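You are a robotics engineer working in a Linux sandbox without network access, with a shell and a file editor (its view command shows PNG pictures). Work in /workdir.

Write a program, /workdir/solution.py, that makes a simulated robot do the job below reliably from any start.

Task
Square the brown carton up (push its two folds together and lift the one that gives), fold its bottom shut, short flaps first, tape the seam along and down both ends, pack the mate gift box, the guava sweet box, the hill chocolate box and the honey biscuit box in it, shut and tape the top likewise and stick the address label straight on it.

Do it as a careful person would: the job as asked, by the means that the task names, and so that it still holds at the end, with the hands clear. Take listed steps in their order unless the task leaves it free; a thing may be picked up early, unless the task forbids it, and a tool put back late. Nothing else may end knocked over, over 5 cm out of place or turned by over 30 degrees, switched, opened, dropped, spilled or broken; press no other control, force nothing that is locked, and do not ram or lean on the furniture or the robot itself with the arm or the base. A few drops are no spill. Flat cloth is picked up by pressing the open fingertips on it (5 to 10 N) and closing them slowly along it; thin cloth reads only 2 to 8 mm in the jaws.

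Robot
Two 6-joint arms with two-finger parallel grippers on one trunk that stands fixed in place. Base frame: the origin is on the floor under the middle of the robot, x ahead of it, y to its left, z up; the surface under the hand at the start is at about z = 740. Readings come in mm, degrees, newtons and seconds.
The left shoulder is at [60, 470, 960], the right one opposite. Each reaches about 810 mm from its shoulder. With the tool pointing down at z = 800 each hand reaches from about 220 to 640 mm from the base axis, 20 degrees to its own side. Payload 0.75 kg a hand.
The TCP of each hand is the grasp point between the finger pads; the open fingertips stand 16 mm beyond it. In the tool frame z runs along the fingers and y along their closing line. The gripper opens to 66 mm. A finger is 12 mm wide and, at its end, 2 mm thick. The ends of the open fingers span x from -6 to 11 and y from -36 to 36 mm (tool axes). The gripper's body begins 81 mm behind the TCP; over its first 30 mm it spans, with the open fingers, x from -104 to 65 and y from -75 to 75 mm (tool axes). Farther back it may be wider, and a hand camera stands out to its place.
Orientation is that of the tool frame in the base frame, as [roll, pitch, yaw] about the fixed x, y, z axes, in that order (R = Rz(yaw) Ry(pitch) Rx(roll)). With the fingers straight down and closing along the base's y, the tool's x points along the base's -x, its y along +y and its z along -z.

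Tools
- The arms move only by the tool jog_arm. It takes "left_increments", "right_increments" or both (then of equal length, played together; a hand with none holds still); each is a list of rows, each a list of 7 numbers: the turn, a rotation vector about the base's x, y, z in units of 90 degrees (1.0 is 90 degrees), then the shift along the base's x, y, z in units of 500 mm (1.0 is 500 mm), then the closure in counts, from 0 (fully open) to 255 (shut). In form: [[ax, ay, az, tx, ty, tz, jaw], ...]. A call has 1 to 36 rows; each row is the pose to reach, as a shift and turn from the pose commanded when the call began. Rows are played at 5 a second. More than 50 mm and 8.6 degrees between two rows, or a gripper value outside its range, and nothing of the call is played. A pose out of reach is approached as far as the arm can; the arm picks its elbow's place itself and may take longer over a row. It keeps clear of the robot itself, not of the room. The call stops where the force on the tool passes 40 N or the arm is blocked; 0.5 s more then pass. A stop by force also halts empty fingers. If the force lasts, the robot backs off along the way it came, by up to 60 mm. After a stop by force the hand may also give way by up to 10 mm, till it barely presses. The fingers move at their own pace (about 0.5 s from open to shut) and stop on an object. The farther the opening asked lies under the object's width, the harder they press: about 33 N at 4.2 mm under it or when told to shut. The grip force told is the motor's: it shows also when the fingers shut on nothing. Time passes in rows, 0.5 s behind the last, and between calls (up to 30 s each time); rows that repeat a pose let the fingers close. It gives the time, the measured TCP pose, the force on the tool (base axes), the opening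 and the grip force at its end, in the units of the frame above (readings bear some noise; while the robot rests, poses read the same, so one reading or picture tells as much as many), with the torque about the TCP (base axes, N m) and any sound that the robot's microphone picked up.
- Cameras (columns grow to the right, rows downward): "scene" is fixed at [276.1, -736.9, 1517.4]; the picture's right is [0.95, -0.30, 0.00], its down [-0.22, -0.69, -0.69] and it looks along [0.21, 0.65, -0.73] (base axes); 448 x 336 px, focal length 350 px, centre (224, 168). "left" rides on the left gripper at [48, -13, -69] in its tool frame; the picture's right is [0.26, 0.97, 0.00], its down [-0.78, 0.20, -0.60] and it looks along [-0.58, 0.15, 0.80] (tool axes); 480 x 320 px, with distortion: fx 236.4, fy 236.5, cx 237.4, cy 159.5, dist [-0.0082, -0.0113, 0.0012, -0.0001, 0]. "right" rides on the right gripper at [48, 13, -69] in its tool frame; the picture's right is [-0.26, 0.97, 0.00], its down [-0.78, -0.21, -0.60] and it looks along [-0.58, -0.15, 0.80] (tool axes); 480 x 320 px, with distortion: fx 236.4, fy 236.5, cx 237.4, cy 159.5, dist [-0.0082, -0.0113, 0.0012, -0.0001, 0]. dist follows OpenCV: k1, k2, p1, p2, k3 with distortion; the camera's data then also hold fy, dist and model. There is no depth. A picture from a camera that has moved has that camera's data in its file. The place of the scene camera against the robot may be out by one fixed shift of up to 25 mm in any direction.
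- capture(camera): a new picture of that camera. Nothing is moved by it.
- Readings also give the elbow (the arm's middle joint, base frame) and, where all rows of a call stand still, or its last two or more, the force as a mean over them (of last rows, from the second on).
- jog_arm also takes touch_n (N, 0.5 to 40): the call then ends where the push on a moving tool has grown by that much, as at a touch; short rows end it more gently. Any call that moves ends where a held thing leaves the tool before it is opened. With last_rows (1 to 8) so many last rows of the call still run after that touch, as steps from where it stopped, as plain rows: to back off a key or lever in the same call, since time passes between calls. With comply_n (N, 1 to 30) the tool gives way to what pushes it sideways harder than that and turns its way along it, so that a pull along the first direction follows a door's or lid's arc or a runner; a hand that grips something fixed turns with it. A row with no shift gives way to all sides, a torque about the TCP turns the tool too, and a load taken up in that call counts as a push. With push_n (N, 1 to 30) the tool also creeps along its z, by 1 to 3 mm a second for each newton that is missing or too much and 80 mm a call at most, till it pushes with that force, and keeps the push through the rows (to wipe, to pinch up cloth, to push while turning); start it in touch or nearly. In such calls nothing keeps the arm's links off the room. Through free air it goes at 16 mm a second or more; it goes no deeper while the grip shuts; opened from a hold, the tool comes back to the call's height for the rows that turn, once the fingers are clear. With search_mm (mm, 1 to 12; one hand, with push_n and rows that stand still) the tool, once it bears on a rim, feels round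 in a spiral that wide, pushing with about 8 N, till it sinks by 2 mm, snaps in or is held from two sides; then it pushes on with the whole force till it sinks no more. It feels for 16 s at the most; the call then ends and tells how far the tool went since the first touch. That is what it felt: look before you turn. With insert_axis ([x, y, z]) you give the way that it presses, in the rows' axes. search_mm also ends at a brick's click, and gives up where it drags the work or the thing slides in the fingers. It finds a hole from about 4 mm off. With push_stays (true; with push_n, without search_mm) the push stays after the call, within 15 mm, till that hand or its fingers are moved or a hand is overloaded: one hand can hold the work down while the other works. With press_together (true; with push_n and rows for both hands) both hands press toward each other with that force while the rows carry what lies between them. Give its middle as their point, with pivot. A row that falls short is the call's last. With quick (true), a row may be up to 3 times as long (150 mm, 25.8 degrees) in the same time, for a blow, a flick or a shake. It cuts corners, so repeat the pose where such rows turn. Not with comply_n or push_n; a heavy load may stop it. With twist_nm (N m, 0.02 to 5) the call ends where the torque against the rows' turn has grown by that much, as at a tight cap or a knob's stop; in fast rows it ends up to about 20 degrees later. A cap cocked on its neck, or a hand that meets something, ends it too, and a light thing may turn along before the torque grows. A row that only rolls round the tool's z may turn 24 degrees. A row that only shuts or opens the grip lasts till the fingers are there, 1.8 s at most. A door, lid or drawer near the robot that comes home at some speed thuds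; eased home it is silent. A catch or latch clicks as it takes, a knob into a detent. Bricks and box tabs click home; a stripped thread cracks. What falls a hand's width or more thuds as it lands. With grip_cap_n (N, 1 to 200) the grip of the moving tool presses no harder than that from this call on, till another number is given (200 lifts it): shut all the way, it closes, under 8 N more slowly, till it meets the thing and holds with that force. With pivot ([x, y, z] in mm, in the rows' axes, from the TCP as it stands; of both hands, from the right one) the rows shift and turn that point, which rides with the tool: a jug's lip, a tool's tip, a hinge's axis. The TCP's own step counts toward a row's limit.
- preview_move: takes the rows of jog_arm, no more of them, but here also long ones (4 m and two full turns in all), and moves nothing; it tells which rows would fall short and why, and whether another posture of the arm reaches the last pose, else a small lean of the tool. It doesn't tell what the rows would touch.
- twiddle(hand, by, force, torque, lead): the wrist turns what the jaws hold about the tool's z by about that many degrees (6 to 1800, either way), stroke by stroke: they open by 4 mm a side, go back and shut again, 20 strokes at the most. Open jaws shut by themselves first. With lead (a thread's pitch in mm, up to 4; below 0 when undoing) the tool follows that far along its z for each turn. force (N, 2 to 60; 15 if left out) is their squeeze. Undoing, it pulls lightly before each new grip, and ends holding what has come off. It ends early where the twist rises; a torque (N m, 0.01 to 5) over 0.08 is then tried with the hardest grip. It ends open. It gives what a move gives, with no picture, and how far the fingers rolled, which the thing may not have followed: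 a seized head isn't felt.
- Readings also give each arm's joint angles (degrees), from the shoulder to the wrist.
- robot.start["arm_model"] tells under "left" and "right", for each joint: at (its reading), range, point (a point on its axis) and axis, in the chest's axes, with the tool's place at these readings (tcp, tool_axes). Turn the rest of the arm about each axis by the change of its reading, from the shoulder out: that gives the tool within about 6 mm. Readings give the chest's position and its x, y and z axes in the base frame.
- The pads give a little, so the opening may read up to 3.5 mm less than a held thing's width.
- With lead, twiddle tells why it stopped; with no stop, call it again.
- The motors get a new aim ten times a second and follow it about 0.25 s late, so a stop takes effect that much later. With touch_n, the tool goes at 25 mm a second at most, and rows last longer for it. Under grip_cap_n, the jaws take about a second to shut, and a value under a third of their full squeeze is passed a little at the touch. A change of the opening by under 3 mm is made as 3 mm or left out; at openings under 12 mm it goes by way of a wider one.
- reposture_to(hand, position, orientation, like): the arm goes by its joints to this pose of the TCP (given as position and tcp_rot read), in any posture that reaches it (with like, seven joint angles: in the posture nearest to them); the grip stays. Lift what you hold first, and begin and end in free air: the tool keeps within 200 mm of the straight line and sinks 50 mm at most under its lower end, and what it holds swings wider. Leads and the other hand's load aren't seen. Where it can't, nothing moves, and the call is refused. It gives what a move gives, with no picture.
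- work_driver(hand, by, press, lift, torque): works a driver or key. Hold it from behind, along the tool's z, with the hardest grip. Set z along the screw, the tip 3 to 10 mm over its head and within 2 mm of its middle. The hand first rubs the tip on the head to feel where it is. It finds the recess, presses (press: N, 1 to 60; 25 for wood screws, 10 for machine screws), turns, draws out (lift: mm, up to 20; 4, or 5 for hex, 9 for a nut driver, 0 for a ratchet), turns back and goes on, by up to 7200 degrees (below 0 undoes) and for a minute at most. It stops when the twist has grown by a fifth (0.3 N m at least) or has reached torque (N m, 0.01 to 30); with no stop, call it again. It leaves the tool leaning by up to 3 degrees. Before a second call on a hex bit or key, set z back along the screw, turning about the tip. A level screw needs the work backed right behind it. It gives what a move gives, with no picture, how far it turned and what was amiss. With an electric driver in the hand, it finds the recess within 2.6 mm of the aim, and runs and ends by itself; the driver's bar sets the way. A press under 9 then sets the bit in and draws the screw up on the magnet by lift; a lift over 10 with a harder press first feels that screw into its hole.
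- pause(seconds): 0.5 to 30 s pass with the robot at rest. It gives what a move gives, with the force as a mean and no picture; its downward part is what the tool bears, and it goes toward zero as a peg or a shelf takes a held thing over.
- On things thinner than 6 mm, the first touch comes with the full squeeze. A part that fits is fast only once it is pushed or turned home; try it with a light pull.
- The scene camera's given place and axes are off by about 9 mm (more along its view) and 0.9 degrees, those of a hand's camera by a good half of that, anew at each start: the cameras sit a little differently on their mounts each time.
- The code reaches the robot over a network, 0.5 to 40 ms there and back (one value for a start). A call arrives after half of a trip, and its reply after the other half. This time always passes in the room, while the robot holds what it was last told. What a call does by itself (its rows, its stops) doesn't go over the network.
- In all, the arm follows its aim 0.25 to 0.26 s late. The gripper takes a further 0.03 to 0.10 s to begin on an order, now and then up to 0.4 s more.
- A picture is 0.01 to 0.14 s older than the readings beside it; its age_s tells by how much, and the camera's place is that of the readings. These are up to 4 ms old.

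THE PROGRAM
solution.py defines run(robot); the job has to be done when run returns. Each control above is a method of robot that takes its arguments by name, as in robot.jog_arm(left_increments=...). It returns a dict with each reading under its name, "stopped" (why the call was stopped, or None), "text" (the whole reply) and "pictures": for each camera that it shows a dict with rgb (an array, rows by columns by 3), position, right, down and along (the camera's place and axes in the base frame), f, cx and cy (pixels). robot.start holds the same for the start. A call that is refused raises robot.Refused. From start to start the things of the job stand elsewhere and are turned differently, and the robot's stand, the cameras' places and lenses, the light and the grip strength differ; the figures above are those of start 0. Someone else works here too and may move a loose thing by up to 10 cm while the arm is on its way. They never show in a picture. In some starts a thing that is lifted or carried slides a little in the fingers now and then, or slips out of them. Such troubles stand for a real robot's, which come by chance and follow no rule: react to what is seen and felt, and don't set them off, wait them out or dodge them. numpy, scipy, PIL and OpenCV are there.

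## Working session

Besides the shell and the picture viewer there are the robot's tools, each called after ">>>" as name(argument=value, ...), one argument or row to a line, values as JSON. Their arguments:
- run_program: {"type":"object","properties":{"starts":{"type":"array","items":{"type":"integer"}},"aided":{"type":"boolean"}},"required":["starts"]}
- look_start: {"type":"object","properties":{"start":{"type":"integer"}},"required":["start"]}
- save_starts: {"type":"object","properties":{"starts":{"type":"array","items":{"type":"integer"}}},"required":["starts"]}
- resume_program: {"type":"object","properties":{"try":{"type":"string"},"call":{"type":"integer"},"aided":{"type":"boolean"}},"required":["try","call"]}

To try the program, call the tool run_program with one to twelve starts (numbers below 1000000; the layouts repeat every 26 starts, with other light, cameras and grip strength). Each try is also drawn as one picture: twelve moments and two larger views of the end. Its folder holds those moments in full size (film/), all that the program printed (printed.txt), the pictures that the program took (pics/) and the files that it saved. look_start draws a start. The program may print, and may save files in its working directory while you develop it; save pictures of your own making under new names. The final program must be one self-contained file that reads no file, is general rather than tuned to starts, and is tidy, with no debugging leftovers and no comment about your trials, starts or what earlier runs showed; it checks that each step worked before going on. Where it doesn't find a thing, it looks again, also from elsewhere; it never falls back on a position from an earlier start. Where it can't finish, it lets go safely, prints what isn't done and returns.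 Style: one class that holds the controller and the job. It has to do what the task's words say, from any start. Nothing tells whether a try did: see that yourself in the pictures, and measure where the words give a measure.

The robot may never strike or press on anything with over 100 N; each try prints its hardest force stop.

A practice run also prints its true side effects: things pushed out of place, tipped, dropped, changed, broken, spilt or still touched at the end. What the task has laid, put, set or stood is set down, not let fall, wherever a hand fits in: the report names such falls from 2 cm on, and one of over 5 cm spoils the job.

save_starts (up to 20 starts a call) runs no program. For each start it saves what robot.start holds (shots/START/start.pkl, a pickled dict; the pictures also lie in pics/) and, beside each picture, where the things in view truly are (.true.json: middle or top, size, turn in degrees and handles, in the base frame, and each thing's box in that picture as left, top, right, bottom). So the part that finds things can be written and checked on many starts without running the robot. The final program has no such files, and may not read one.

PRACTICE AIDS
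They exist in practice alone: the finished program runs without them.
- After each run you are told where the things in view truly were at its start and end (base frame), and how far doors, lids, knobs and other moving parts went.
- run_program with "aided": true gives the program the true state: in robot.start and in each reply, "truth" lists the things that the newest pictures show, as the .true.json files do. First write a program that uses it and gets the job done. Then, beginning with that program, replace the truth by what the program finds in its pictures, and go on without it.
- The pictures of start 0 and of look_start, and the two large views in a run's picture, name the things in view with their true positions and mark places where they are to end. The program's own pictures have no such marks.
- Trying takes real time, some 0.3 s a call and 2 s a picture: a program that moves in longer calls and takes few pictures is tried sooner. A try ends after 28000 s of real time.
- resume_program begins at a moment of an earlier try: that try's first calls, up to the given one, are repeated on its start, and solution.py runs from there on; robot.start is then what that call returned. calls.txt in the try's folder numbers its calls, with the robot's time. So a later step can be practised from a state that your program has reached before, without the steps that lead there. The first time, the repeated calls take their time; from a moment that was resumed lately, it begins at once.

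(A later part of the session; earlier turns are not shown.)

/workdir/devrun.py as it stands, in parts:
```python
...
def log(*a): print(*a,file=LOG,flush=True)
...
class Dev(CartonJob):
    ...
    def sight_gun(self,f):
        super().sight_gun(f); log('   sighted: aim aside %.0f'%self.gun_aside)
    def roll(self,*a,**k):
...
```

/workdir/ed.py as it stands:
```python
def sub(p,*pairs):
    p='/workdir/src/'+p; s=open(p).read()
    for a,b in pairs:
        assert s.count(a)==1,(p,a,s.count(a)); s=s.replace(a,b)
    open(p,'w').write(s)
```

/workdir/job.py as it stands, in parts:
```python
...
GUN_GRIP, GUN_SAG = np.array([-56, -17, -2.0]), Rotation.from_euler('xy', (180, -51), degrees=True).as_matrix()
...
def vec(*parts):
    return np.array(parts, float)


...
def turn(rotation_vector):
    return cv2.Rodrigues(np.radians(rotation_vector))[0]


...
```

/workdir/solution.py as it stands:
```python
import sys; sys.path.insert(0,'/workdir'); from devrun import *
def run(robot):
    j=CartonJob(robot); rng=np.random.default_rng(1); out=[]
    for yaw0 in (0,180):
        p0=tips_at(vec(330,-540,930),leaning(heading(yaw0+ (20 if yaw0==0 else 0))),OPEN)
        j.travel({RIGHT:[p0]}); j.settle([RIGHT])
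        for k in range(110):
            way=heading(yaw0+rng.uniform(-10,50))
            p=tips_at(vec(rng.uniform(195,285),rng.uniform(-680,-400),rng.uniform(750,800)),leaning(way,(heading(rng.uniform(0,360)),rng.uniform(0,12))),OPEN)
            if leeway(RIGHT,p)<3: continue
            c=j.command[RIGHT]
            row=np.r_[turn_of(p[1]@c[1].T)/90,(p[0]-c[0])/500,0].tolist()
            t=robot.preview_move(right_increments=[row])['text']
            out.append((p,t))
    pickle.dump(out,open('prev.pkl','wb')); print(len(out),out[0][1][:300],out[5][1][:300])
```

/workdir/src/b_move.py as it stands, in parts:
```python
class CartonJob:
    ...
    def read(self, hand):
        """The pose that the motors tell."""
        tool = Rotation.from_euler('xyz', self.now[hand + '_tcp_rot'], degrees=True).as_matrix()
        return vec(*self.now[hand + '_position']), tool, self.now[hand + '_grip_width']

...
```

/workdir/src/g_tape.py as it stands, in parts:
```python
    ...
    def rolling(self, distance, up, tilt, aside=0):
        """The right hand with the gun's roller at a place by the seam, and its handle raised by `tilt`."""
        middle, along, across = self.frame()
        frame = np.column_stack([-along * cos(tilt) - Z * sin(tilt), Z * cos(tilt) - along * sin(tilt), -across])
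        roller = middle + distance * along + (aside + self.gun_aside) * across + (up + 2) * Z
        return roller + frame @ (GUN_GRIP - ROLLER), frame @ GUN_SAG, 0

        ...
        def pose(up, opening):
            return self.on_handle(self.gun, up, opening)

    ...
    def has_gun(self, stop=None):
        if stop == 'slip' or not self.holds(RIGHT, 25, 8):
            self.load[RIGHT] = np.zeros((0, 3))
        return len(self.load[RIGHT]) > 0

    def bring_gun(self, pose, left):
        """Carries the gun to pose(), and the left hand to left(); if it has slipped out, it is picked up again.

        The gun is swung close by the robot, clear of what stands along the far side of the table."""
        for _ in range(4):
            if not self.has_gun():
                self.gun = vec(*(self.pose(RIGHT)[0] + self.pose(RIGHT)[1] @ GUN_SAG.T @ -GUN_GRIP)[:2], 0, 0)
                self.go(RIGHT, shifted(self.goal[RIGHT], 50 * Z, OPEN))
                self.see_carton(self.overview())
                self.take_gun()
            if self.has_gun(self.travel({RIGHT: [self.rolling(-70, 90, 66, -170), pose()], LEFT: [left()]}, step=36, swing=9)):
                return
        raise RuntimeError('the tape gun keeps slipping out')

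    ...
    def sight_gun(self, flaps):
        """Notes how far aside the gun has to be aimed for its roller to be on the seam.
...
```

```bash
cd /workdir; cat mock.py mall.sh; sed -i 's/(330,380,430),(-450,-350),(1100,1170),(-40,-20,0),(50,70)/(290,330,370),(-450,-400,-350),(1060,1110),(-60,-50,-40),(55,70)/' t_via.py; time python3 t_via.py
```

```text
"""kinematic dry run of job.py: python3 mock.py START..."""
import sys,pickle,json,traceback,time
sys.path.insert(0,'/workdir')
from job import *
import job
np.set_printoptions(precision=0,suppress=True,linewidth=200)
def where(): return '>'.join('%s:%d'%(f.name,f.lineno) for f in traceback.extract_stack() if f.filename.endswith('job.py') and f.name not in('go','move','grip','send','run','<lambda>','<genexpr>'))[-70:]
def truth(s):
    T={}
    for k in (s,):
        for c in ['scene','left','right']:
            for t in json.load(open(f'/workdir/shots/{k}/pics/000_{c}.true.json'))['things']: T[t['name']]=t
    return T
from scipy.spatial import cKDTree
def _box(x,y,d): return np.array(list(itertools.product(*[np.linspace(a,b,2+int((b-a)/9)) for a,b in (x,y,d)])))
_fix=np.vstack([_box((-22,22),(-78,78),(90,121)),_box((-125,-22),(-25,25),(109,156)),_box((42,65),(-22,22),(83,110)),_box((-30,30),(-30,30),(121,240))])
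def dense(pose):
    F=[(x*(6+.4*min(d,57)),sd*(pose[2]/2+y*(2+.5*min(d,57))),d) for d in range(0,80,8) for x in (-1,0,1) for y in (0,1) for sd in (-1,1)]
    return (np.vstack([F,_fix])*(1,1,-1)+Z*16)@pose[1].T+pose[0]
def hands(a,b):
    A,B=dense(a),dense(b); d,i=cKDTree(A).query(B); k=d.argmin(); return d[k]-20,'left part',(A[i[k]]-a[0])@a[1],'right part',(B[k]-b[0])@b[1],'left at',a[0]
class Rob:
    class Refused(Exception): pass
    def __init__(s,n):
        s.start=pickle.load(open(f'/workdir/shots/{n}/start.pkl','rb')); s.r={k:v for k,v in s.start.items() if k!='pictures'}; s.t=0; s.calls=0; s.pics=0; s.j=None; s.seen=set()
        l={2:(779,-446,-89),4:(649,-264,-92),5:(730,-329,-91),7:(736,-223,-108),9:(711,-305,-82),10:(778,-276,-90),16:(699,-200,-90),17:(749,-350,-90),20:(697,-187,-92),22:(724,-285,-90),23:(746,-227,-97),24:(667,-212,-102),25:(721,-262,-92)}.get(n)
        s.leaf=l and (vec(l[0],l[1],873)-heading(l[2]+90)*26,turn(Z*(l[2]+90))@turn(Y*27),vec(4,210,149))
        s.cmd={h:(vec(*s.r[h+'_position'])+Z*8,np.diag([-1.,1,-1]),66) for h in HANDS}
    def warn(s,kind,*a):
        w=where()
        if '_gun:' in w and kind in('right gun','right table'): return
        if 'drag_flat' in w and 'table' in kind or kind=='hands' and a[0]>-4: return
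        if (w,kind) not in s.seen: s.seen.add((w,kind)); print('  ',w,kind,*a)
    def put(s,h,pose,q):
        p=nudged(h,pose,q,sag(q)); s.cmd[h]=pose
        s.r[h+'_position']=p[0]; s.r[h+'_tcp_rot']=Rotation.from_matrix(p[1]).as_euler('xyz',degrees=True); s.r[h+'_grip_width']=pose[2]; s.r[h+'_joint angles']=np.insert(q,2,0)
    def out(s): s.calls+=1; return dict(s.r,stopped=None,text="heard: rip"+", snap"*("end_tape" in where()),time_s=s.t)
    def jog_arm(s,**kw):
        c0=dict(s.cmd); hs=[h for h in HANDS if h+'_increments' in kw]; n=len(kw[hs[0]+'_increments']); worst={}
        for k in range(n):
            for h in hs:
                w=np.array(kw[h+'_increments'][k]); pose=(c0[h][0]+w[3:6]*500,turn(w[:3]*90)@c0[h][1],66*(1-w[6]/255)); f=3 if kw.get('quick') else 1
                assert steps(s.cmd[h],pose,50*f,8.6*f)<=1,'row too long'
                q0=np.delete(s.r[h+'_joint angles'],2); fl=min((False,True),key=lambda f:np.abs(inverse(h,pose,f)-q0).sum()); q=inverse(h,pose,fl)
                def note(kind,v,*a):
                    if v<0 and v<worst.get(kind,(0,))[0]: worst[kind]=(round(v),)+a
                note(h+' reach',leeway(h,pose,fl)-1.5,pose[0],q); note(h+' jump',60-np.abs(q-q0).max(),q0,q)
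                s.put(h,pose,q); P=s.j.body(h,pose)
                if s.leaf: note(h+' LEAFLET',clearance(P,[s.leaf])-15,pose[0])
                for name,b in s.j.obstacles.items():
                    if name=='table': note(h+' table',clearance(P[8:],[b])+6,pose[0])
                    elif 'take_box' in where() and 'box' in name: pass
                    elif name!='carton' or kw.get('quick'): note(h+' '+name,clearance(P,[b])+(0 if name!='carton' else 6),pose[0])
            if norm(s.cmd[LEFT][0]-s.cmd[RIGHT][0])<400: note('hands',*hands(s.cmd[LEFT],s.cmd[RIGHT]))
        for k,v in worst.items(): s.warn(k,*v)
        s.t+=n*.2+.5; return s.out()
    def reposture_to(s,hand,position,orientation,like):
        pose=(vec(*position),Rotation.from_euler('xyz',orientation,degrees=True).as_matrix(),s.cmd[hand][2]); q=np.delete(like,2)
        if leeway(hand,pose,q[4]<0)<2: s.warn('repost reach',q)
        s.put(hand,pose,q); s.t+=4; return s.out()
    def pause(s,seconds): s.t+=seconds; return s.out()
import os; RETRY=os.environ.get('RETRY')
class Dry(CartonJob):
    def look(self,hand): self.robot.pics+=1; return SimpleNamespace(hand=hand)
    def holds(self,*a): return True
    def lag(self,hand): return Z*9*((self.goal[RIGHT][0]-self.rolling(135,-5,32)[0])@self.frame()[1]>0) if 'roll_along' in where() else -heading(self.flat[2])*20 if ('pinch_folds' in where() or 'raise_fold' in where()) and 'settle' not in where() else np.zeros(3)
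    def tips(self,hand,side=0):
        p=super().tips(hand,side)
        if 'turn_over' in where(): p=p-SIDE[hand]*Y*50
        if 'drag_flat' in where(): p[2]=TABLE+12
        if 'raise_fold' in where() and hand==RIGHT: p=p+heading(self.flat[2])*18
        if 'pinch_folds' in where(): p[2]=max(p[2],TABLE); p=p+heading(self.flat[2])*18*(hand==RIGHT and p[2]>744)
        return p
    def cover(self,views,shape,guess,strides): return vec(*guess)
    def fit(self,views,model,guess,spread,*a,**k): return vec(*guess),np.zeros(len(guess)),1
    def seek_box(self,name,views,*a): return self.boxes.get(name)
    def taped(self,*a): return 1
    tries=0
    def see_carton(self,views,*flaps):
        if RETRY and len(flaps)==4:
            self.tries+=1; k=self.tries%4; flaps=[flaps[k]]
            if k==1: self.carton.place+=vec(*eval(RETRY))
        super().see_carton(views,*flaps)
    def seek_gun(self,*a): return True
    def move_gun(self,spot): print('   move gun',self.gun,spot); super().move_gun(spot)
    def seek_label(self,*a): return True
    def study(self,views):
        T=self.T
        if 'brown carton' in T: c=T['brown carton']; self.flat=vec(*(vec(*c['centre'])-122*heading(c['yaw']))[:2],c['yaw'])
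        else: c=T['brown carton back wall']; self.flat=vec(*(vec(*c['centre'])-292*heading(-90))[:2],-90)
        for n,(col,size) in BOXES.items():
            t=T.get(n,dict(centre=(400,290,0),yaw=0)); self.note_box(n,box_at(size,*t['centre'][:2],t['yaw']))
        t=T['address label']; self.label=vec(*t['centre'][:2],t['yaw']+90)
        self.note_label()
        self.note_gun(vec(*dict([(1, [392, -624, -9]), (2, [474, -637, -12]), (3, [447, -707, 32]), (4, [422, -609, -13]), (6, [394, -659, 10]), (7, [466, -662, 2]), (8, [515, -660, 8]), (9, [410, -544, 28]), (11, [446, -559, 10]), (12, [548, -438, 2]), (13, [458, -452, 37]), (16, [344, -527, 3]), (17, [392, -657, 10]), (18, [390, -607, 11]), (19, [467, -594, 26]), (22, [440, -551, 19]), (25, [498, -631, -8]),(5,[340,-480,-10]),(10,[560,-420,-14]),(14,[360,-560,-13])]).get(self.n,(460,self.flat[1]-540,15)),1))
        x,y=self.cells[...,0],self.cells[...,1]; self.tabletop=(x>215)&(x<760)&(y<480); self.keep_free=self.body(LEFT,self.at_folds(*self.flat_spot(-90))[LEFT]); self.floor=self.tabletop&((self.cells-vec(*self.flat[:2],TABLE))@heading(self.flat[2])<0)
if __name__=='__main__':
  for n in map(int,sys.argv[1:]):
    r=Rob(n); j=Dry(r); r.j=j; j.T=truth(n); j.n=n; print('start',n); out=[]
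    try:
        for k_,(name,step) in enumerate(j.steps()):
            if os.environ.get("SKIP") and 7<=k_<12: continue
            t,c=r.t,time.process_time(); step(); name=='make room' and print('   ',[(*b.foot[:2].astype(int).tolist(),int(b.yaw),j.well_placed(k,b)) for k,b in j.boxes.items()]); name[:6]=='square' and print('    flat',j.flat,round(j.flat_cost(*j.flat))); out.append('%s %.0f+%.0f'%(name.split()[0]+name.split()[-1][:3],r.t-t,time.process_time()-c))
    except Exception as e: print('  FAILED',name,repr(e),where() or traceback.format_exc()[-400:] if not isinstance(e,RuntimeError) else '')
    print('   t %.0f calls %d pics %d'%(r.t,r.calls,r.pics),'; '.join(out))
cd /workdir; seq 0 25 | xargs -P 2 -I{} sh -c 'python3 mock.py {} > /tmp/m{}.txt'
[ 507. -145. 1173.] [0. 0. 0.] [-35. -12. 135.  35.  28. 126.] [ 32.  15.  57.  11.  67. -41.] [105.  -8.  88. -46.  83.  25.]
(22, 15, 99, (290, -400, 1060, -50, 55))
(17, 26, 106, (290, -450, 1110, -60, 55))
(16, 24, 105, (290, -450, 1060, -60, 55))
(23, 12, 100, (290, -400, 1110, -50, 55))
(20, 32, 124, (330, -450, 1060, -60, 70))
(14, 14, 99, (290, -400, 1110, -60, 70))
(13, 14, 99, (290, -400, 1060, -60, 70))
(15, 27, 120, (290, -400, 1110, -40, 55))
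(20, 24, 130, (330, -450, 1060, -50, 55))
(25, 44, 141, (290, -450, 1060, -50, 70))
real	0m9.967s
user	0m10.089s
sys	0m0.059s
```

```bash
cd /workdir; PYTHONPATH=. python3 - <<'E'
from ed import sub
sub('g_tape.py',("""        for _ in range(4):
            if not self.has_gun():
                self.gun = vec(""","""        close_by = vec(290, -450, 1060), turn(Z * -50) @ turn(Y * 70) @ turn(X * 90) @ GUN_SAG, 0
        for _ in range(4):
            if not self.has_gun():
                self.gun = vec("""),("[self.rolling(-70, 90, 66, -170), pose()]","[close_by, pose()]"))
s=open('devrun.py').read()
s=s.replace("super().sight_gun(f); log('   sighted: aim aside %.0f'%self.gun_aside)","r=super().sight_gun(f); log('   sighted: aim aside %.0f carton aside %.0f'%(self.gun_aside,r)); return r")
open('devrun.py','w').write(s)
E
sh build.sh; time sh mall.sh; grep -h -v '^start\|^   t \|^    \[\|^    flat\|move gun' /tmp/m*.txt | cut -c1-150 | sed 's/\[.*//' | awk '{k=$1" "$2" "$3; n[k]++; if(!(k in m)||$4<m[k])m[k]=$4} END{for(k in n)print n[k],k,m[k]}' | sort -k2 | head -50; grep -l FAILED /tmp/m*.txt
```

```text
1 fold_long_flaps:1391>trap_short_flaps:1366 hands -4 left
1 make_room:1024>park:973>take_box:932 left label -2
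1 make_room:1024>park:974>travel:531 left label -4
2 make_room:1024>park:975 left table 0
2 make_room:1024>park:976>put_box:954 left table 0
1 square_up:1210>place_flat:1120>make_room:1024>park:975 left table -1
1 square_up:1210>place_flat:1120>make_room:1024>park:976>put_box:954 left table -1
2 square_up:1211>pinch_folds:1139 left label -4
2 square_up:1211>pinch_folds:1140>feel_down:472 left label -2
3 square_up:1211>pinch_folds:1140>feel_down:472 right gun -2
1 square_up:1211>pinch_folds:1146 right gun -2
2 square_up:1212>raise_fold:1167>swing_wall:1162 right gun -3
1 stick_label:1815>take_label:1789 left label 0
6 stick_label:1815>take_label:1791 left label -2
1 tape:1673>take_gun:1508>move_gun:1458 right stand -2
1 tape:1673>take_gun:1508>move_gun:1464 right stand -2
1 tape:1674>lay_tape:1644>start_tape:1590>roll:1585 right LEAFLET -18
2 tape:1674>lay_tape:1644>start_tape:1594>roll:1585 right LEAFLET -17
1 tape:1674>lay_tape:1644>start_tape:1595>roll:1585 right LEAFLET -17
2 tape:1675>put_gun:1536>bring_gun:1529>travel:531 right LEAFLET -10
1 tape:1675>put_gun:1537 right LEAFLET -18
1 tape:1675>put_gun:1539 right LEAFLET -13
4 turn_over:1722>carry:1700 right reach -2
real	3m19.307s
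user	6m28.854s
sys	0m2.123s
```

```bash
cd /workdir; grep LEAFLET /tmp/m*.txt | cut -c1-170; printf 'import sys; sys.path.insert(0,"/workdir")\nfrom devrun import *\ndef run(robot): main(robot)\n' > solution.py; cp job.py job_104.py; rm -rf src_104; cp -r src src_104
```

```text
/tmp/m10.txt:   tape:1675>put_gun:1536>bring_gun:1529>travel:531 right LEAFLET -10 [ 520. -481.  906.]
/tmp/m10.txt:   tape:1675>put_gun:1537 right LEAFLET -18 [ 515. -480.  846.]
/tmp/m10.txt:   tape:1675>put_gun:1539 right LEAFLET -13 [ 515. -480.  835.]
/tmp/m24.txt:   tape:1675>put_gun:1536>bring_gun:1529>travel:531 right LEAFLET -3 [ 408. -524.  951.]
/tmp/m24.txt:   tape:1674>lay_tape:1644>start_tape:1594>roll:1585 right LEAFLET -13 [ 587. -170. 1016.]
/tmp/m4.txt:   tape:1674>lay_tape:1644>start_tape:1590>roll:1585 right LEAFLET -18 [ 573. -166. 1044.]
/tmp/m4.txt:   tape:1674>lay_tape:1644>start_tape:1594>roll:1585 right LEAFLET -17 [ 579. -169. 1032.]
/tmp/m4.txt:   tape:1674>lay_tape:1644>start_tape:1595>roll:1585 right LEAFLET -17 [ 573. -164. 1028.]
```

>>> run_program(
  starts=[27,49,50,38,42,33,35,32,28,29,34,37],
  aided=true,
)

```text
start 27: the program ran to its end; ended at 576 s after 309 calls; force stops 0; side effects: none; picture: runs/104_start27/film.png
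truly, at the start (base frame, mm): mate gift box middle [477.0, 21.0, 760.0], turned -14.0 degrees; brown carton inside top [284.0, -176.0, 828.0], turned -99.0 degrees; guava sweet box middle [274.0, 159.0, 757.0], turned 28.0 degrees; hill chocolate box middle [513.0, 188.0, 753.0], turned 13.0 degrees; honey biscuit box middle [391.0, 173.0, 760.0], turned -62.0 degrees; address label middle [603.0, 21.0, 815.0], turned -103.0 degrees; brown carton left wall middle [334.0, -148.0, 749.0], turned to 2.0 degrees (shut 90.0, open 0.0); brown carton left bottom flap middle [245.0, -134.0, 749.0], turned to 0.0 degrees (shut 90.0, open 0.0); brown carton front bottom flap middle [236.0, -169.0, 742.0], turned to 0.0 degrees (shut 90.0, open 0.0); brown carton left top flap middle [423.0, -162.0, 749.0], turned to 0.0 degrees (shut 90.0, open 0.0); brown carton front top flap middle [421.0, -197.0, 742.0], turned to 0.0 degrees (shut 90.0, open 0.0); brown carton back wall middle [303.0, -351.0, 752.0], turned to 178.0 degrees (shut 90.0, open 0.0); brown carton back bottom flap middle [210.0, -336.0, 752.0], turned to 0.0 degrees (shut 90.0, open 0.0); green perch middle [365.0, 870.0, 761.0], turned 0.0 degrees; brown carton back top flap middle [396.0, -365.0, 752.0], turned to 0.0 degrees (shut 90.0, open 0.0); green perch middle [365.0, 940.0, 761.0], turned 0.0 degrees
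truly, at the end (base frame, mm): brown carton middle [415.0, -30.0, 876.0], turned 156.0 degrees; mate gift box middle [330.0, 299.0, 760.0], turned -120.0 degrees; brown carton inside top [379.0, -110.0, 921.0], turned 156.0 degrees; guava sweet box middle [274.0, 159.0, 757.0], turned 28.0 degrees; hill chocolate box middle [509.0, 166.0, 753.0], turned 90.0 degrees; honey biscuit box middle [405.0, 208.0, 760.0], turned -90.0 degrees; address label middle [603.0, 21.0, 815.0], turned -103.0 degrees; brown carton back bottom flap middle [356.0, -147.0, 927.0], turned to 89.6 degrees (shut 90.0, open 0.0); brown carton back wall middle [338.0, -186.0, 876.0], turned to 92.3 degrees (shut 90.0, open 0.0); brown carton left bottom flap middle [449.0, -139.0, 923.0], turned to 89.7 degrees (shut 90.0, open 0.0); brown carton right bottom flap middle [304.0, -78.0, 923.0], turned to 89.7 degrees (shut 90.0, open 0.0); brown carton front bottom flap middle [397.0, -70.0, 929.0], turned to 88.2 degrees (shut 90.0, open 0.0); brown carton left wall middle [488.0, -158.0, 876.0], turned to 87.7 degrees (shut 90.0, open 0.0); brown carton right wall middle [265.0, -59.0, 876.0], turned to 87.7 degrees (shut 90.0, open 0.0); brown carton back top flap middle [338.0, -185.0, 783.0], turned to 1.2 degrees (shut 90.0, open 0.0); brown carton left top flap middle [488.0, -158.0, 787.0], turned to 0.0 degrees (shut 90.0, open 0.0)
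truly, parts that move: brown carton left wall turns from 90 (shut) to 0 (open) degrees: 2 at the start, 2 to 135 on the way, 87.7 at the end; brown carton left bottom flap turns from 90 (shut) to 0 (open) degrees: 0 at the start, 0 to 105.1 on the way, 89.7 at the end; brown carton front bottom flap turns from 90 (shut) to 0 (open) degrees: 0 at the start, -3.8 to 88.3 on the way, 88.2 at the end; brown carton left top flap turns from 90 (shut) to 0 (open) degrees: 0 at the start, 0 to 0 on the way, 0 at the end; brown carton front top flap turns from 90 (shut) to 0 (open) degrees: 0 at the start, -1.6 to 1.7 on the way, -1.5 at the end; brown carton back wall turns from 90 (shut) to 0 (open) degrees: 178 at the start, 45 to 178 on the way, 92.3 at the end; brown carton back bottom flap turns from 90 (shut) to 0 (open) degrees: 0 at the start, -3.3 to 90.3 on the way, 89.6 at the end; brown carton back top flap turns from 90 (shut) to 0 (open) degrees: 0 at the start, -1.1 to 7.5 on the way, 1.2 at the end
== step 0 find the things: call 0, sim 0, wall 0
== step 1 make room: call 15, sim 11, wall 60
== step 2 square the carton up: call 42, sim 53, wall 221
== step 3 stand it up: call 85, sim 112, wall 460
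== step 4 fold the short bottom flaps: call 96, sim 134, wall 536
== step 5 fold the long bottom flaps: call 109, sim 150, wall 599
== step 6 tape the bottom: call 119, sim 176, wall 689
FAILED at call 308 time_s'],time.time()-t0)); steps[k][1]()
                                                                                                                                                                                 ~~~~~~~~~~~^^
  File "/workdir/job.py", line 1849, in <lambda>
    (f'tape the {side}', lambda: self.tape(self.spot_near(spot), tab))]
                                 ~~~~~~~~~^^^^^^^^^^^^^^^^^^^^^^^^^^^
  File "/workdir/devrun.py", line 59, in tape
    try: super().tape(spot,tab)
         ~~~~~~~~~~~~^^^^^^^^^^
  File "/workdir/job.py", line 1680, in tape
    raise RuntimeError('the tape does not lie all along the seam')
RuntimeError: the tape does not lie all along the seam

start 49: the program ran to its end; ended at 521 s after 277 calls; force stops 0; side effects: none; picture: runs/104_start49/film.png
truly, at the start (base frame, mm): mate gift box middle [299.0, 113.0, 760.0], turned 177.0 degrees; brown carton inside top [242.0, -75.0, 828.0], turned -85.0 degrees; guava sweet box middle [255.0, 266.0, 757.0], turned 22.0 degrees; hill chocolate box middle [423.0, 95.0, 753.0], turned -1.0 degrees; honey biscuit box middle [455.0, 224.0, 760.0], turned -26.0 degrees; address label middle [614.0, 117.0, 815.0], turned -106.0 degrees; brown carton left wall middle [283.0, -36.0, 749.0], turned to 2.0 degrees (shut 90.0, open 0.0); brown carton front top flap middle [380.0, -63.0, 742.0], turned to 0.0 degrees (shut 90.0, open 0.0); brown carton left top flap middle [373.0, -29.0, 749.0], turned to 0.0 degrees (shut 90.0, open 0.0); brown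 carton back wall middle [300.0, -240.0, 752.0], turned to 178.0 degrees (shut 90.0, open 0.0); brown carton back top flap middle [394.0, -233.0, 752.0], turned to 0.0 degrees (shut 90.0, open 0.0); brown carton left bottom flap middle [194.0, -44.0, 749.0], turned to 0.0 degrees (shut 90.0, open 0.0); brown carton back bottom flap middle [207.0, -248.0, 752.0], turned to 0.0 degrees (shut 90.0, open 0.0); label feeder middle [639.0, 110.0, 777.0], turned -106.0 degrees
truly, at the end (base frame, mm): brown carton middle [407.0, -25.0, 876.0], turned 155.0 degrees; mate gift box middle [359.0, 342.0, 760.0], turned -75.0 degrees; brown carton inside top [370.0, -104.0, 921.0], turned 155.0 degrees; guava sweet box middle [255.0, 266.0, 757.0], turned 22.0 degrees; hill chocolate box middle [569.0, 281.0, 753.0], turned 90.0 degrees; honey biscuit box middle [455.0, 224.0, 760.0], turned -26.0 degrees; address label middle [614.0, 117.0, 815.0], turned -106.0 degrees; brown carton back bottom flap middle [350.0, -143.0, 928.0], turned to 89.3 degrees (shut 90.0, open 0.0); brown carton back wall middle [331.0, -182.0, 876.0], turned to 90.6 degrees (shut 90.0, open 0.0); brown carton left bottom flap middle [440.0, -137.0, 923.0], turned to 89.7 degrees (shut 90.0, open 0.0); brown carton front bottom flap middle [388.0, -64.0, 928.0], turned to 89.3 degrees (shut 90.0, open 0.0); brown carton right bottom flap middle [298.0, -70.0, 923.0], turned to 89.7 degrees (shut 90.0, open 0.0); brown carton left wall middle [479.0, -155.0, 876.0], turned to 89.4 degrees (shut 90.0, open 0.0); brown carton right wall middle [259.0, -52.0, 876.0], turned to 89.4 degrees (shut 90.0, open 0.0); brown carton back top flap middle [332.0, -181.0, 783.0], turned to 1.3 degrees (shut 90.0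, open 0.0); red tape gun middle [443.0, -523.0, 769.0], turned 5.0 degrees
truly, parts that move: brown carton left wall turns from 90 (shut) to 0 (open) degrees: 2 at the start, 2 to 135 on the way, 89.4 at the end; brown carton front top flap turns from 90 (shut) to 0 (open) degrees: 0 at the start, -1.3 to 2.5 on the way, 0.7 at the end; brown carton left top flap turns from 90 (shut) to 0 (open) degrees: 0 at the start, 0 to 0 on the way, -0 at the end; brown carton back wall turns from 90 (shut) to 0 (open) degrees: 178 at the start, 45 to 178 on the way, 90.6 at the end; brown carton back top flap turns from 90 (shut) to 0 (open) degrees: 0 at the start, -0.6 to 8 on the way, 1.3 at the end; brown carton left bottom flap turns from 90 (shut) to 0 (open) degrees: 0 at the start, -0.5 to 107.9 on the way, 89.7 at the end; brown carton back bottom flap turns from 90 (shut) to 0 (open) degrees: 0 at the start, -3.9 to 90.3 on the way, 89.3 at the end; brown carton front bottom flap turns from 90 (shut) to 0 (open) degrees: 0 at the start, -4.1 to 89.3 on the way, 89.3 at the end
== step 0 find the things: call 0, sim 0, wall 0
== step 1 make room: call 15, sim 10, wall 56
== step 2 square the carton up: call 33, sim 40, wall 167
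== step 3 stand it up: call 79, sim 103, wall 431
== step 4 fold the short bottom flaps: call 91, sim 124, wall 515
== step 5 fold the long bottom flaps: call 104, sim 141, wall 586
== step 6 tape the bottom: call 114, sim 166, wall 676
FAILED at call 276 time_s'],time.time()-t0)); steps[k][1]()
                                                                                                                                                                                 ~~~~~~~~~~~^^
  File "/workdir/job.py", line 1849, in <lambda>
    (f'tape the {side}', lambda: self.tape(self.spot_near(spot), tab))]
                                 ~~~~~~~~~^^^^^^^^^^^^^^^^^^^^^^^^^^^
  File "/workdir/devrun.py", line 59, in tape
    try: super().tape(spot,tab)
         ~~~~~~~~~~~~^^^^^^^^^^
  File "/workdir/job.py", line 1680, in tape
    raise RuntimeError('the tape does not lie all along the seam')
RuntimeError: the tape does not lie all along the seam

start 50: the program ran to its end; ended at 560 s after 346 calls; force stops 0; side effects: none; picture: runs/104_start50/film.png
truly, at the start (base frame, mm): brown carton middle [335.0, -102.0, 742.0], turned -87.0 degrees; mate gift box middle [271.0, 113.0, 760.0], turned 0.0 degrees; brown carton inside top [290.0, -104.0, 828.0], turned -87.0 degrees; guava sweet box middle [335.0, 355.0, 757.0], turned -62.0 degrees; hill chocolate box middle [397.0, 147.0, 753.0], turned -112.0 degrees; honey biscuit box middle [459.0, 270.0, 760.0], turned 76.0 degrees; address label middle [607.0, 130.0, 815.0], turned -91.0 degrees; brown carton left wall middle [333.0, -67.0, 749.0], turned to 2.0 degrees (shut 90.0, open 0.0); brown carton left bottom flap middle [243.0, -71.0, 749.0], turned to 0.0 degrees (shut 90.0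, open 0.0); brown carton left top flap middle [423.0, -62.0, 749.0], turned to 0.0 degrees (shut 90.0, open 0.0); brown carton front bottom flap middle [241.0, -106.0, 742.0], turned to 0.0 degrees (shut 90.0, open 0.0); brown carton front top flap middle [429.0, -97.0, 742.0], turned to 0.0 degrees (shut 90.0, open 0.0); brown carton back wall middle [343.0, -271.0, 752.0], turned to 178.0 degrees (shut 90.0, open 0.0); brown carton back bottom flap middle [250.0, -276.0, 752.0], turned to 0.0 degrees (shut 90.0, open 0.0); brown carton back top flap middle [437.0, -267.0, 752.0], turned to 0.0 degrees (shut 90.0, open 0.0); leaflet middle [667.0, -212.0, 873.0], turned -102.0 degrees
truly, at the end (base frame, mm): brown carton middle [431.0, -2.0, 792.0], turned -23.0 degrees; address label middle [422.0, -40.0, 845.0], turned -114.0 degrees; brown carton back top flap middle [386.0, -125.0, 843.0], turned to 90.2 degrees (shut 90.0, open 0.0); brown carton back wall middle [369.0, -165.0, 792.0], turned to 92.2 degrees (shut 90.0, open 0.0); brown carton left top flap middle [328.0, -51.0, 839.0], turned to 90.0 degrees (shut 90.0, open 0.0); brown carton front top flap middle [414.0, -42.0, 843.0], turned to 90.2 degrees (shut 90.0, open 0.0); brown carton right top flap middle [472.0, -116.0, 839.0], turned to 90.0 degrees (shut 90.0, open 0.0); brown carton left wall middle [287.0, -36.0, 792.0], turned to 87.8 degrees (shut 90.0, open 0.0); brown carton right wall middle [512.0, -131.0, 792.0], turned to 87.8 degrees (shut 90.0, open 0.0); red tape gun middle [480.0, -551.0, 769.0], turned 1.0 degrees
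truly, parts that move: brown carton left wall turns from 90 (shut) to 0 (open) degrees: 2 at the start, 2 to 135 on the way, 87.8 at the end; brown carton left bottom flap turns from 90 (shut) to 0 (open) degrees: 0 at the start, -0.9 to 105.8 on the way, 89.7 at the end; brown carton left top flap turns from 90 (shut) to 0 (open) degrees: 0 at the start, -1.4 to 101.3 on the way, 90 at the end; brown carton front bottom flap turns from 90 (shut) to 0 (open) degrees: 0 at the start, -4.9 to 90.3 on the way, 90 at the end; brown carton front top flap turns from 90 (shut) to 0 (open) degrees: 0 at the start, -0.6 to 90.2 on the way, 90.2 at the end; brown carton back wall turns from 90 (shut) to 0 (open) degrees: 178 at the start, 45 to 178 on the way, 92.2 at the end; brown carton back bottom flap turns from 90 (shut) to 0 (open) degrees: 0 at the start, -4.2 to 90.3 on the way, 90 at the end; brown carton back top flap turns from 90 (shut) to 0 (open) degrees: 0 at the start, -1.4 to 90.3 on the way, 90.2 at the end
== step 0 find the things: call 0, sim 0, wall 0
== step 1 make room: call 15, sim 11, wall 52
== step 2 square the carton up: call 33, sim 40, wall 148
== step 3 stand it up: call 92, sim 114, wall 410
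== step 4 fold the short bottom flaps: call 104, sim 136, wall 481
== step 5 fold the long bottom flaps: call 117, sim 152, wall 538
== step 6 tape the bottom: call 127, sim 178, wall 646
== step 7 turn it over: call 171, sim 272, wall 1044
== step 8 pack the boxes: call 203, sim 313, wall 1229
== step 9 fold the short top flaps: call 252, sim 385, wall 1502
== step 10 fold the long top flaps: call 265, sim 400, wall 1604
== step 11 tape the top: call 276, sim 427, wall 1783
== step 12 stick the label on: call 321, sim 520, wall 2328
== end: call 346, sim 560, wall 2552 {'jog_arm': 2396, 'capture': 109, 'reposture_to': 22}

start 38: the program ran to its end; ended at 265 s after 169 calls; force stops 3, the hardest at 40 N; side effects: none; picture: runs/104_start38/film.png
truly, at the start (base frame, mm): brown carton middle [496.0, -83.0, 742.0], turned -73.0 degrees; mate gift box middle [337.0, 122.0, 760.0], turned 16.0 degrees; brown carton inside top [453.0, -96.0, 828.0], turned -73.0 degrees; guava sweet box middle [299.0, 292.0, 757.0], turned 13.0 degrees; hill chocolate box middle [510.0, 159.0, 753.0], turned -25.0 degrees; honey biscuit box middle [495.0, 317.0, 760.0], turned 56.0 degrees; address label middle [655.0, 160.0, 815.0], turned -88.0 degrees; brown carton left bottom flap middle [399.0, -75.0, 749.0], turned to 0.0 degrees (shut 90.0, open 0.0); brown carton front bottom flap middle [406.0, -110.0, 742.0], turned to 0.0 degrees (shut 90.0, open 0.0); brown carton left wall middle [485.0, -50.0, 749.0], turned to 2.0 degrees (shut 90.0, open 0.0); brown carton back bottom flap middle [454.0, -273.0, 752.0], turned to 0.0 degrees (shut 90.0, open 0.0); label feeder middle [681.0, 161.0, 777.0], turned -88.0 degrees; brown carton left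 top flap middle [572.0, -24.0, 749.0], turned to 0.0 degrees (shut 90.0, open 0.0); brown carton back wall middle [544.0, -246.0, 752.0], turned to 178.0 degrees (shut 90.0, open 0.0)
truly, at the end (base frame, mm): brown carton middle [484.0, -52.0, 876.0], turned 160.0 degrees; hill chocolate box middle [510.0, 159.0, 753.0], turned -25.0 degrees; address label middle [655.0, 160.0, 815.0], turned -88.0 degrees; brown carton back bottom flap middle [436.0, -188.0, 958.0], turned to 43.5 degrees (shut 90.0, open 0.0); brown carton back wall middle [426.0, -216.0, 876.0], turned to 90.0 degrees (shut 90.0, open 0.0); brown carton right bottom flap middle [381.0, -108.0, 926.0], turned to 86.7 degrees (shut 90.0, open 0.0); brown carton left bottom flap middle [530.0, -161.0, 926.0], turned to 86.8 degrees (shut 90.0, open 0.0); brown carton front bottom flap middle [478.0, -71.0, 966.0], turned to 26.7 degrees (shut 90.0, open 0.0); brown carton right wall middle [341.0, -93.0, 876.0], turned to 90.0 degrees (shut 90.0, open 0.0); brown carton back top flap middle [428.0, -212.0, 783.0], turned to 5.3 degrees (shut 90.0, open 0.0); brown carton right top flap middle [340.0, -93.0, 786.0], turned to -1.3 degrees (shut 90.0, open 0.0); red tape gun middle [543.0, -441.0, 769.0], turned 1.0 degrees; brown carton left top flap middle [569.0, -175.0, 786.0], turned to 1.3 degrees (shut 90.0, open 0.0)
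truly, parts that move: brown carton left bottom flap turns from 90 (shut) to 0 (open) degrees: 0 at the start, 0 to 112.2 on the way, 86.8 at the end; brown carton front bottom flap turns from 90 (shut) to 0 (open) degrees: 0 at the start, -2.9 to 51.5 on the way, 26.7 at the end; brown carton left wall turns from 90 (shut) to 0 (open) degrees: 2 at the start, 2 to 135 on the way, 90 at the end; brown carton back bottom flap turns from 90 (shut) to 0 (open) degrees: 0 at the start, -4.7 to 44.1 on the way, 43.5 at the end; brown carton left top flap turns from 90 (shut) to 0 (open) degrees: 0 at the start, 0 to 1.3 on the way, 1.3 at the end; brown carton back wall turns from 90 (shut) to 0 (open) degrees: 178 at the start, 45 to 178 on the way, 90 at the end; brown carton front top flap turns from 90 (shut) to 0 (open) degrees: 0 at the start, -7.4 to 3 on the way, -0.8 at the end; brown carton back top flap turns from 90 (shut) to 0 (open) degrees: 0 at the start, -0.5 to 10.3 on the way, 5.3 at the end
== step 0 find the things: call 0, sim 0, wall 0
== step 1 make room: call 15, sim 11, wall 55
== step 2 square the carton up: call 24, sim 28, wall 122
== step 3 stand it up: call 67, sim 90, wall 387
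== step 4 fold the short bottom flaps: call 79, sim 112, wall 473
== step 5 fold the long bottom flaps: call 92, sim 128, wall 542
FAILED at call 168 ess'}.get(k); say('== step %d %s: call %d, sim %.0f, wall %.0f'%(k,steps[k][0],link.n,j.now['time_s'],time.time()-t0)); steps[k][1]()
                                                                                                                                                                                 ~~~~~~~~~~~^^
  File "/workdir/job.py", line 1848, in <lambda>
    (f'fold the long {side} flaps', lambda: self.fold_long_flaps(self.spot_near(spot))),
                                            ~~~~~~~~~~~~~~~~~~~~^^^^^^^^^^^^^^^^^^^^^^
  File "/workdir/job.py", line 1400, in fold_long_flaps
    raise RuntimeError('the long flaps do not fold')
RuntimeError: the long flaps do not fold

start 42: the program ran to its end; ended at 794 s after 447 calls; force stops 1, the hardest at 41 N; side effects: none; picture: runs/104_start42/film.png
truly, at the start (base frame, mm): brown carton middle [320.0, -65.0, 742.0], turned -90.0 degrees; mate gift box middle [247.0, 227.0, 760.0], turned -108.0 degrees; brown carton inside top [275.0, -65.0, 828.0], turned -90.0 degrees; guava sweet box middle [417.0, 314.0, 757.0], turned -87.0 degrees; hill chocolate box middle [356.0, 89.0, 753.0], turned 175.0 degrees; honey biscuit box middle [365.0, 225.0, 760.0], turned 0.0 degrees; address label middle [490.0, 180.0, 815.0], turned -90.0 degrees; brown carton left wall middle [320.0, -30.0, 749.0], turned to 2.0 degrees (shut 90.0, open 0.0); brown carton left bottom flap middle [230.0, -30.0, 749.0], turned to 0.0 degrees (shut 90.0, open 0.0); brown carton front bottom flap middle [226.0, -65.0, 742.0], turned to 0.0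 degrees (shut 90.0, open 0.0); brown carton left top flap middle [410.0, -30.0, 749.0], turned to 0.0 degrees (shut 90.0, open 0.0); brown carton front top flap middle [414.0, -65.0, 742.0], turned to 0.0 degrees (shut 90.0, open 0.0); brown carton back wall middle [320.0, -235.0, 752.0], turned to 178.0 degrees (shut 90.0, open 0.0); brown carton back bottom flap middle [226.0, -235.0, 752.0], turned to 0.0 degrees (shut 90.0, open 0.0); brown carton back top flap middle [414.0, -235.0, 752.0], turned to 0.0 degrees (shut 90.0, open 0.0); label feeder middle [516.0, 180.0, 777.0], turned -90.0 degrees
truly, at the end (base frame, mm): brown carton middle [425.0, -20.0, 792.0], turned -20.0 degrees; address label middle [490.0, 180.0, 815.0], turned -90.0 degrees; brown carton back top flap middle [378.0, -142.0, 844.0], turned to 89.1 degrees (shut 90.0, open 0.0); brown carton back wall middle [364.0, -183.0, 792.0], turned to 88.8 degrees (shut 90.0, open 0.0); brown carton right top flap middle [469.0, -127.0, 839.0], turned to 89.7 degrees (shut 90.0, open 0.0); brown carton left top flap middle [320.0, -76.0, 839.0], turned to 89.7 degrees (shut 90.0, open 0.0); brown carton front top flap middle [411.0, -61.0, 845.0], turned to 88.1 degrees (shut 90.0, open 0.0); label feeder middle [516.0, 180.0, 777.0], turned -90.0 degrees; red tape gun middle [342.0, -576.0, 769.0], turned 20.0 degrees; brown carton right wall middle [509.0, -143.0, 792.0], turned to 91.2 degrees (shut 90.0, open 0.0); brown carton left wall middle [280.0, -61.0, 792.0], turned to 91.2 degrees (shut 90.0, open 0.0)
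truly, parts that move: brown carton left wall turns from 90 (shut) to 0 (open) degrees: 2 at the start, 2 to 135 on the way, 91.2 at the end; brown carton left bottom flap turns from 90 (shut) to 0 (open) degrees: 0 at the start, -0.5 to 106 on the way, 89.7 at the end; brown carton front bottom flap turns from 90 (shut) to 0 (open) degrees: 0 at the start, -1.3 to 89.1 on the way, 89.1 at the end; brown carton left top flap turns from 90 (shut) to 0 (open) degrees: 0 at the start, -0.5 to 99.2 on the way, 89.7 at the end; brown carton front top flap turns from 90 (shut) to 0 (open) degrees: 0 at the start, 0 to 88.2 on the way, 88.1 at the end; brown carton back wall turns from 90 (shut) to 0 (open) degrees: 178 at the start, 45 to 178 on the way, 88.8 at the end; brown carton back bottom flap turns from 90 (shut) to 0 (open) degrees: 0 at the start, -3 to 90.1 on the way, 90 at the end; brown carton back top flap turns from 90 (shut) to 0 (open) degrees: 0 at the start, -1.1 to 90.3 on the way, 89.1 at the end
== step 0 find the things: call 0, sim 0, wall 0
== step 1 make room: call 15, sim 11, wall 52
== step 2 square the carton up: call 24, sim 28, wall 106
== step 3 stand it up: call 68, sim 87, wall 334
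== step 4 fold the short bottom flaps: call 79, sim 108, wall 406
== step 5 fold the long bottom flaps: call 92, sim 124, wall 465
== step 6 tape the bottom: call 103, sim 151, wall 550
== step 7 turn it over: call 168, sim 271, wall 1034
== step 8 pack the boxes: call 200, sim 312, wall 1217
== step 9 fold the short top flaps: call 247, sim 382, wall 1478
== step 10 fold the long top flaps: call 260, sim 398, wall 1580
== step 11 tape the top: call 271, sim 424, wall 1755
FAILED at call 446 time_s'],time.time()-t0)); steps[k][1]()
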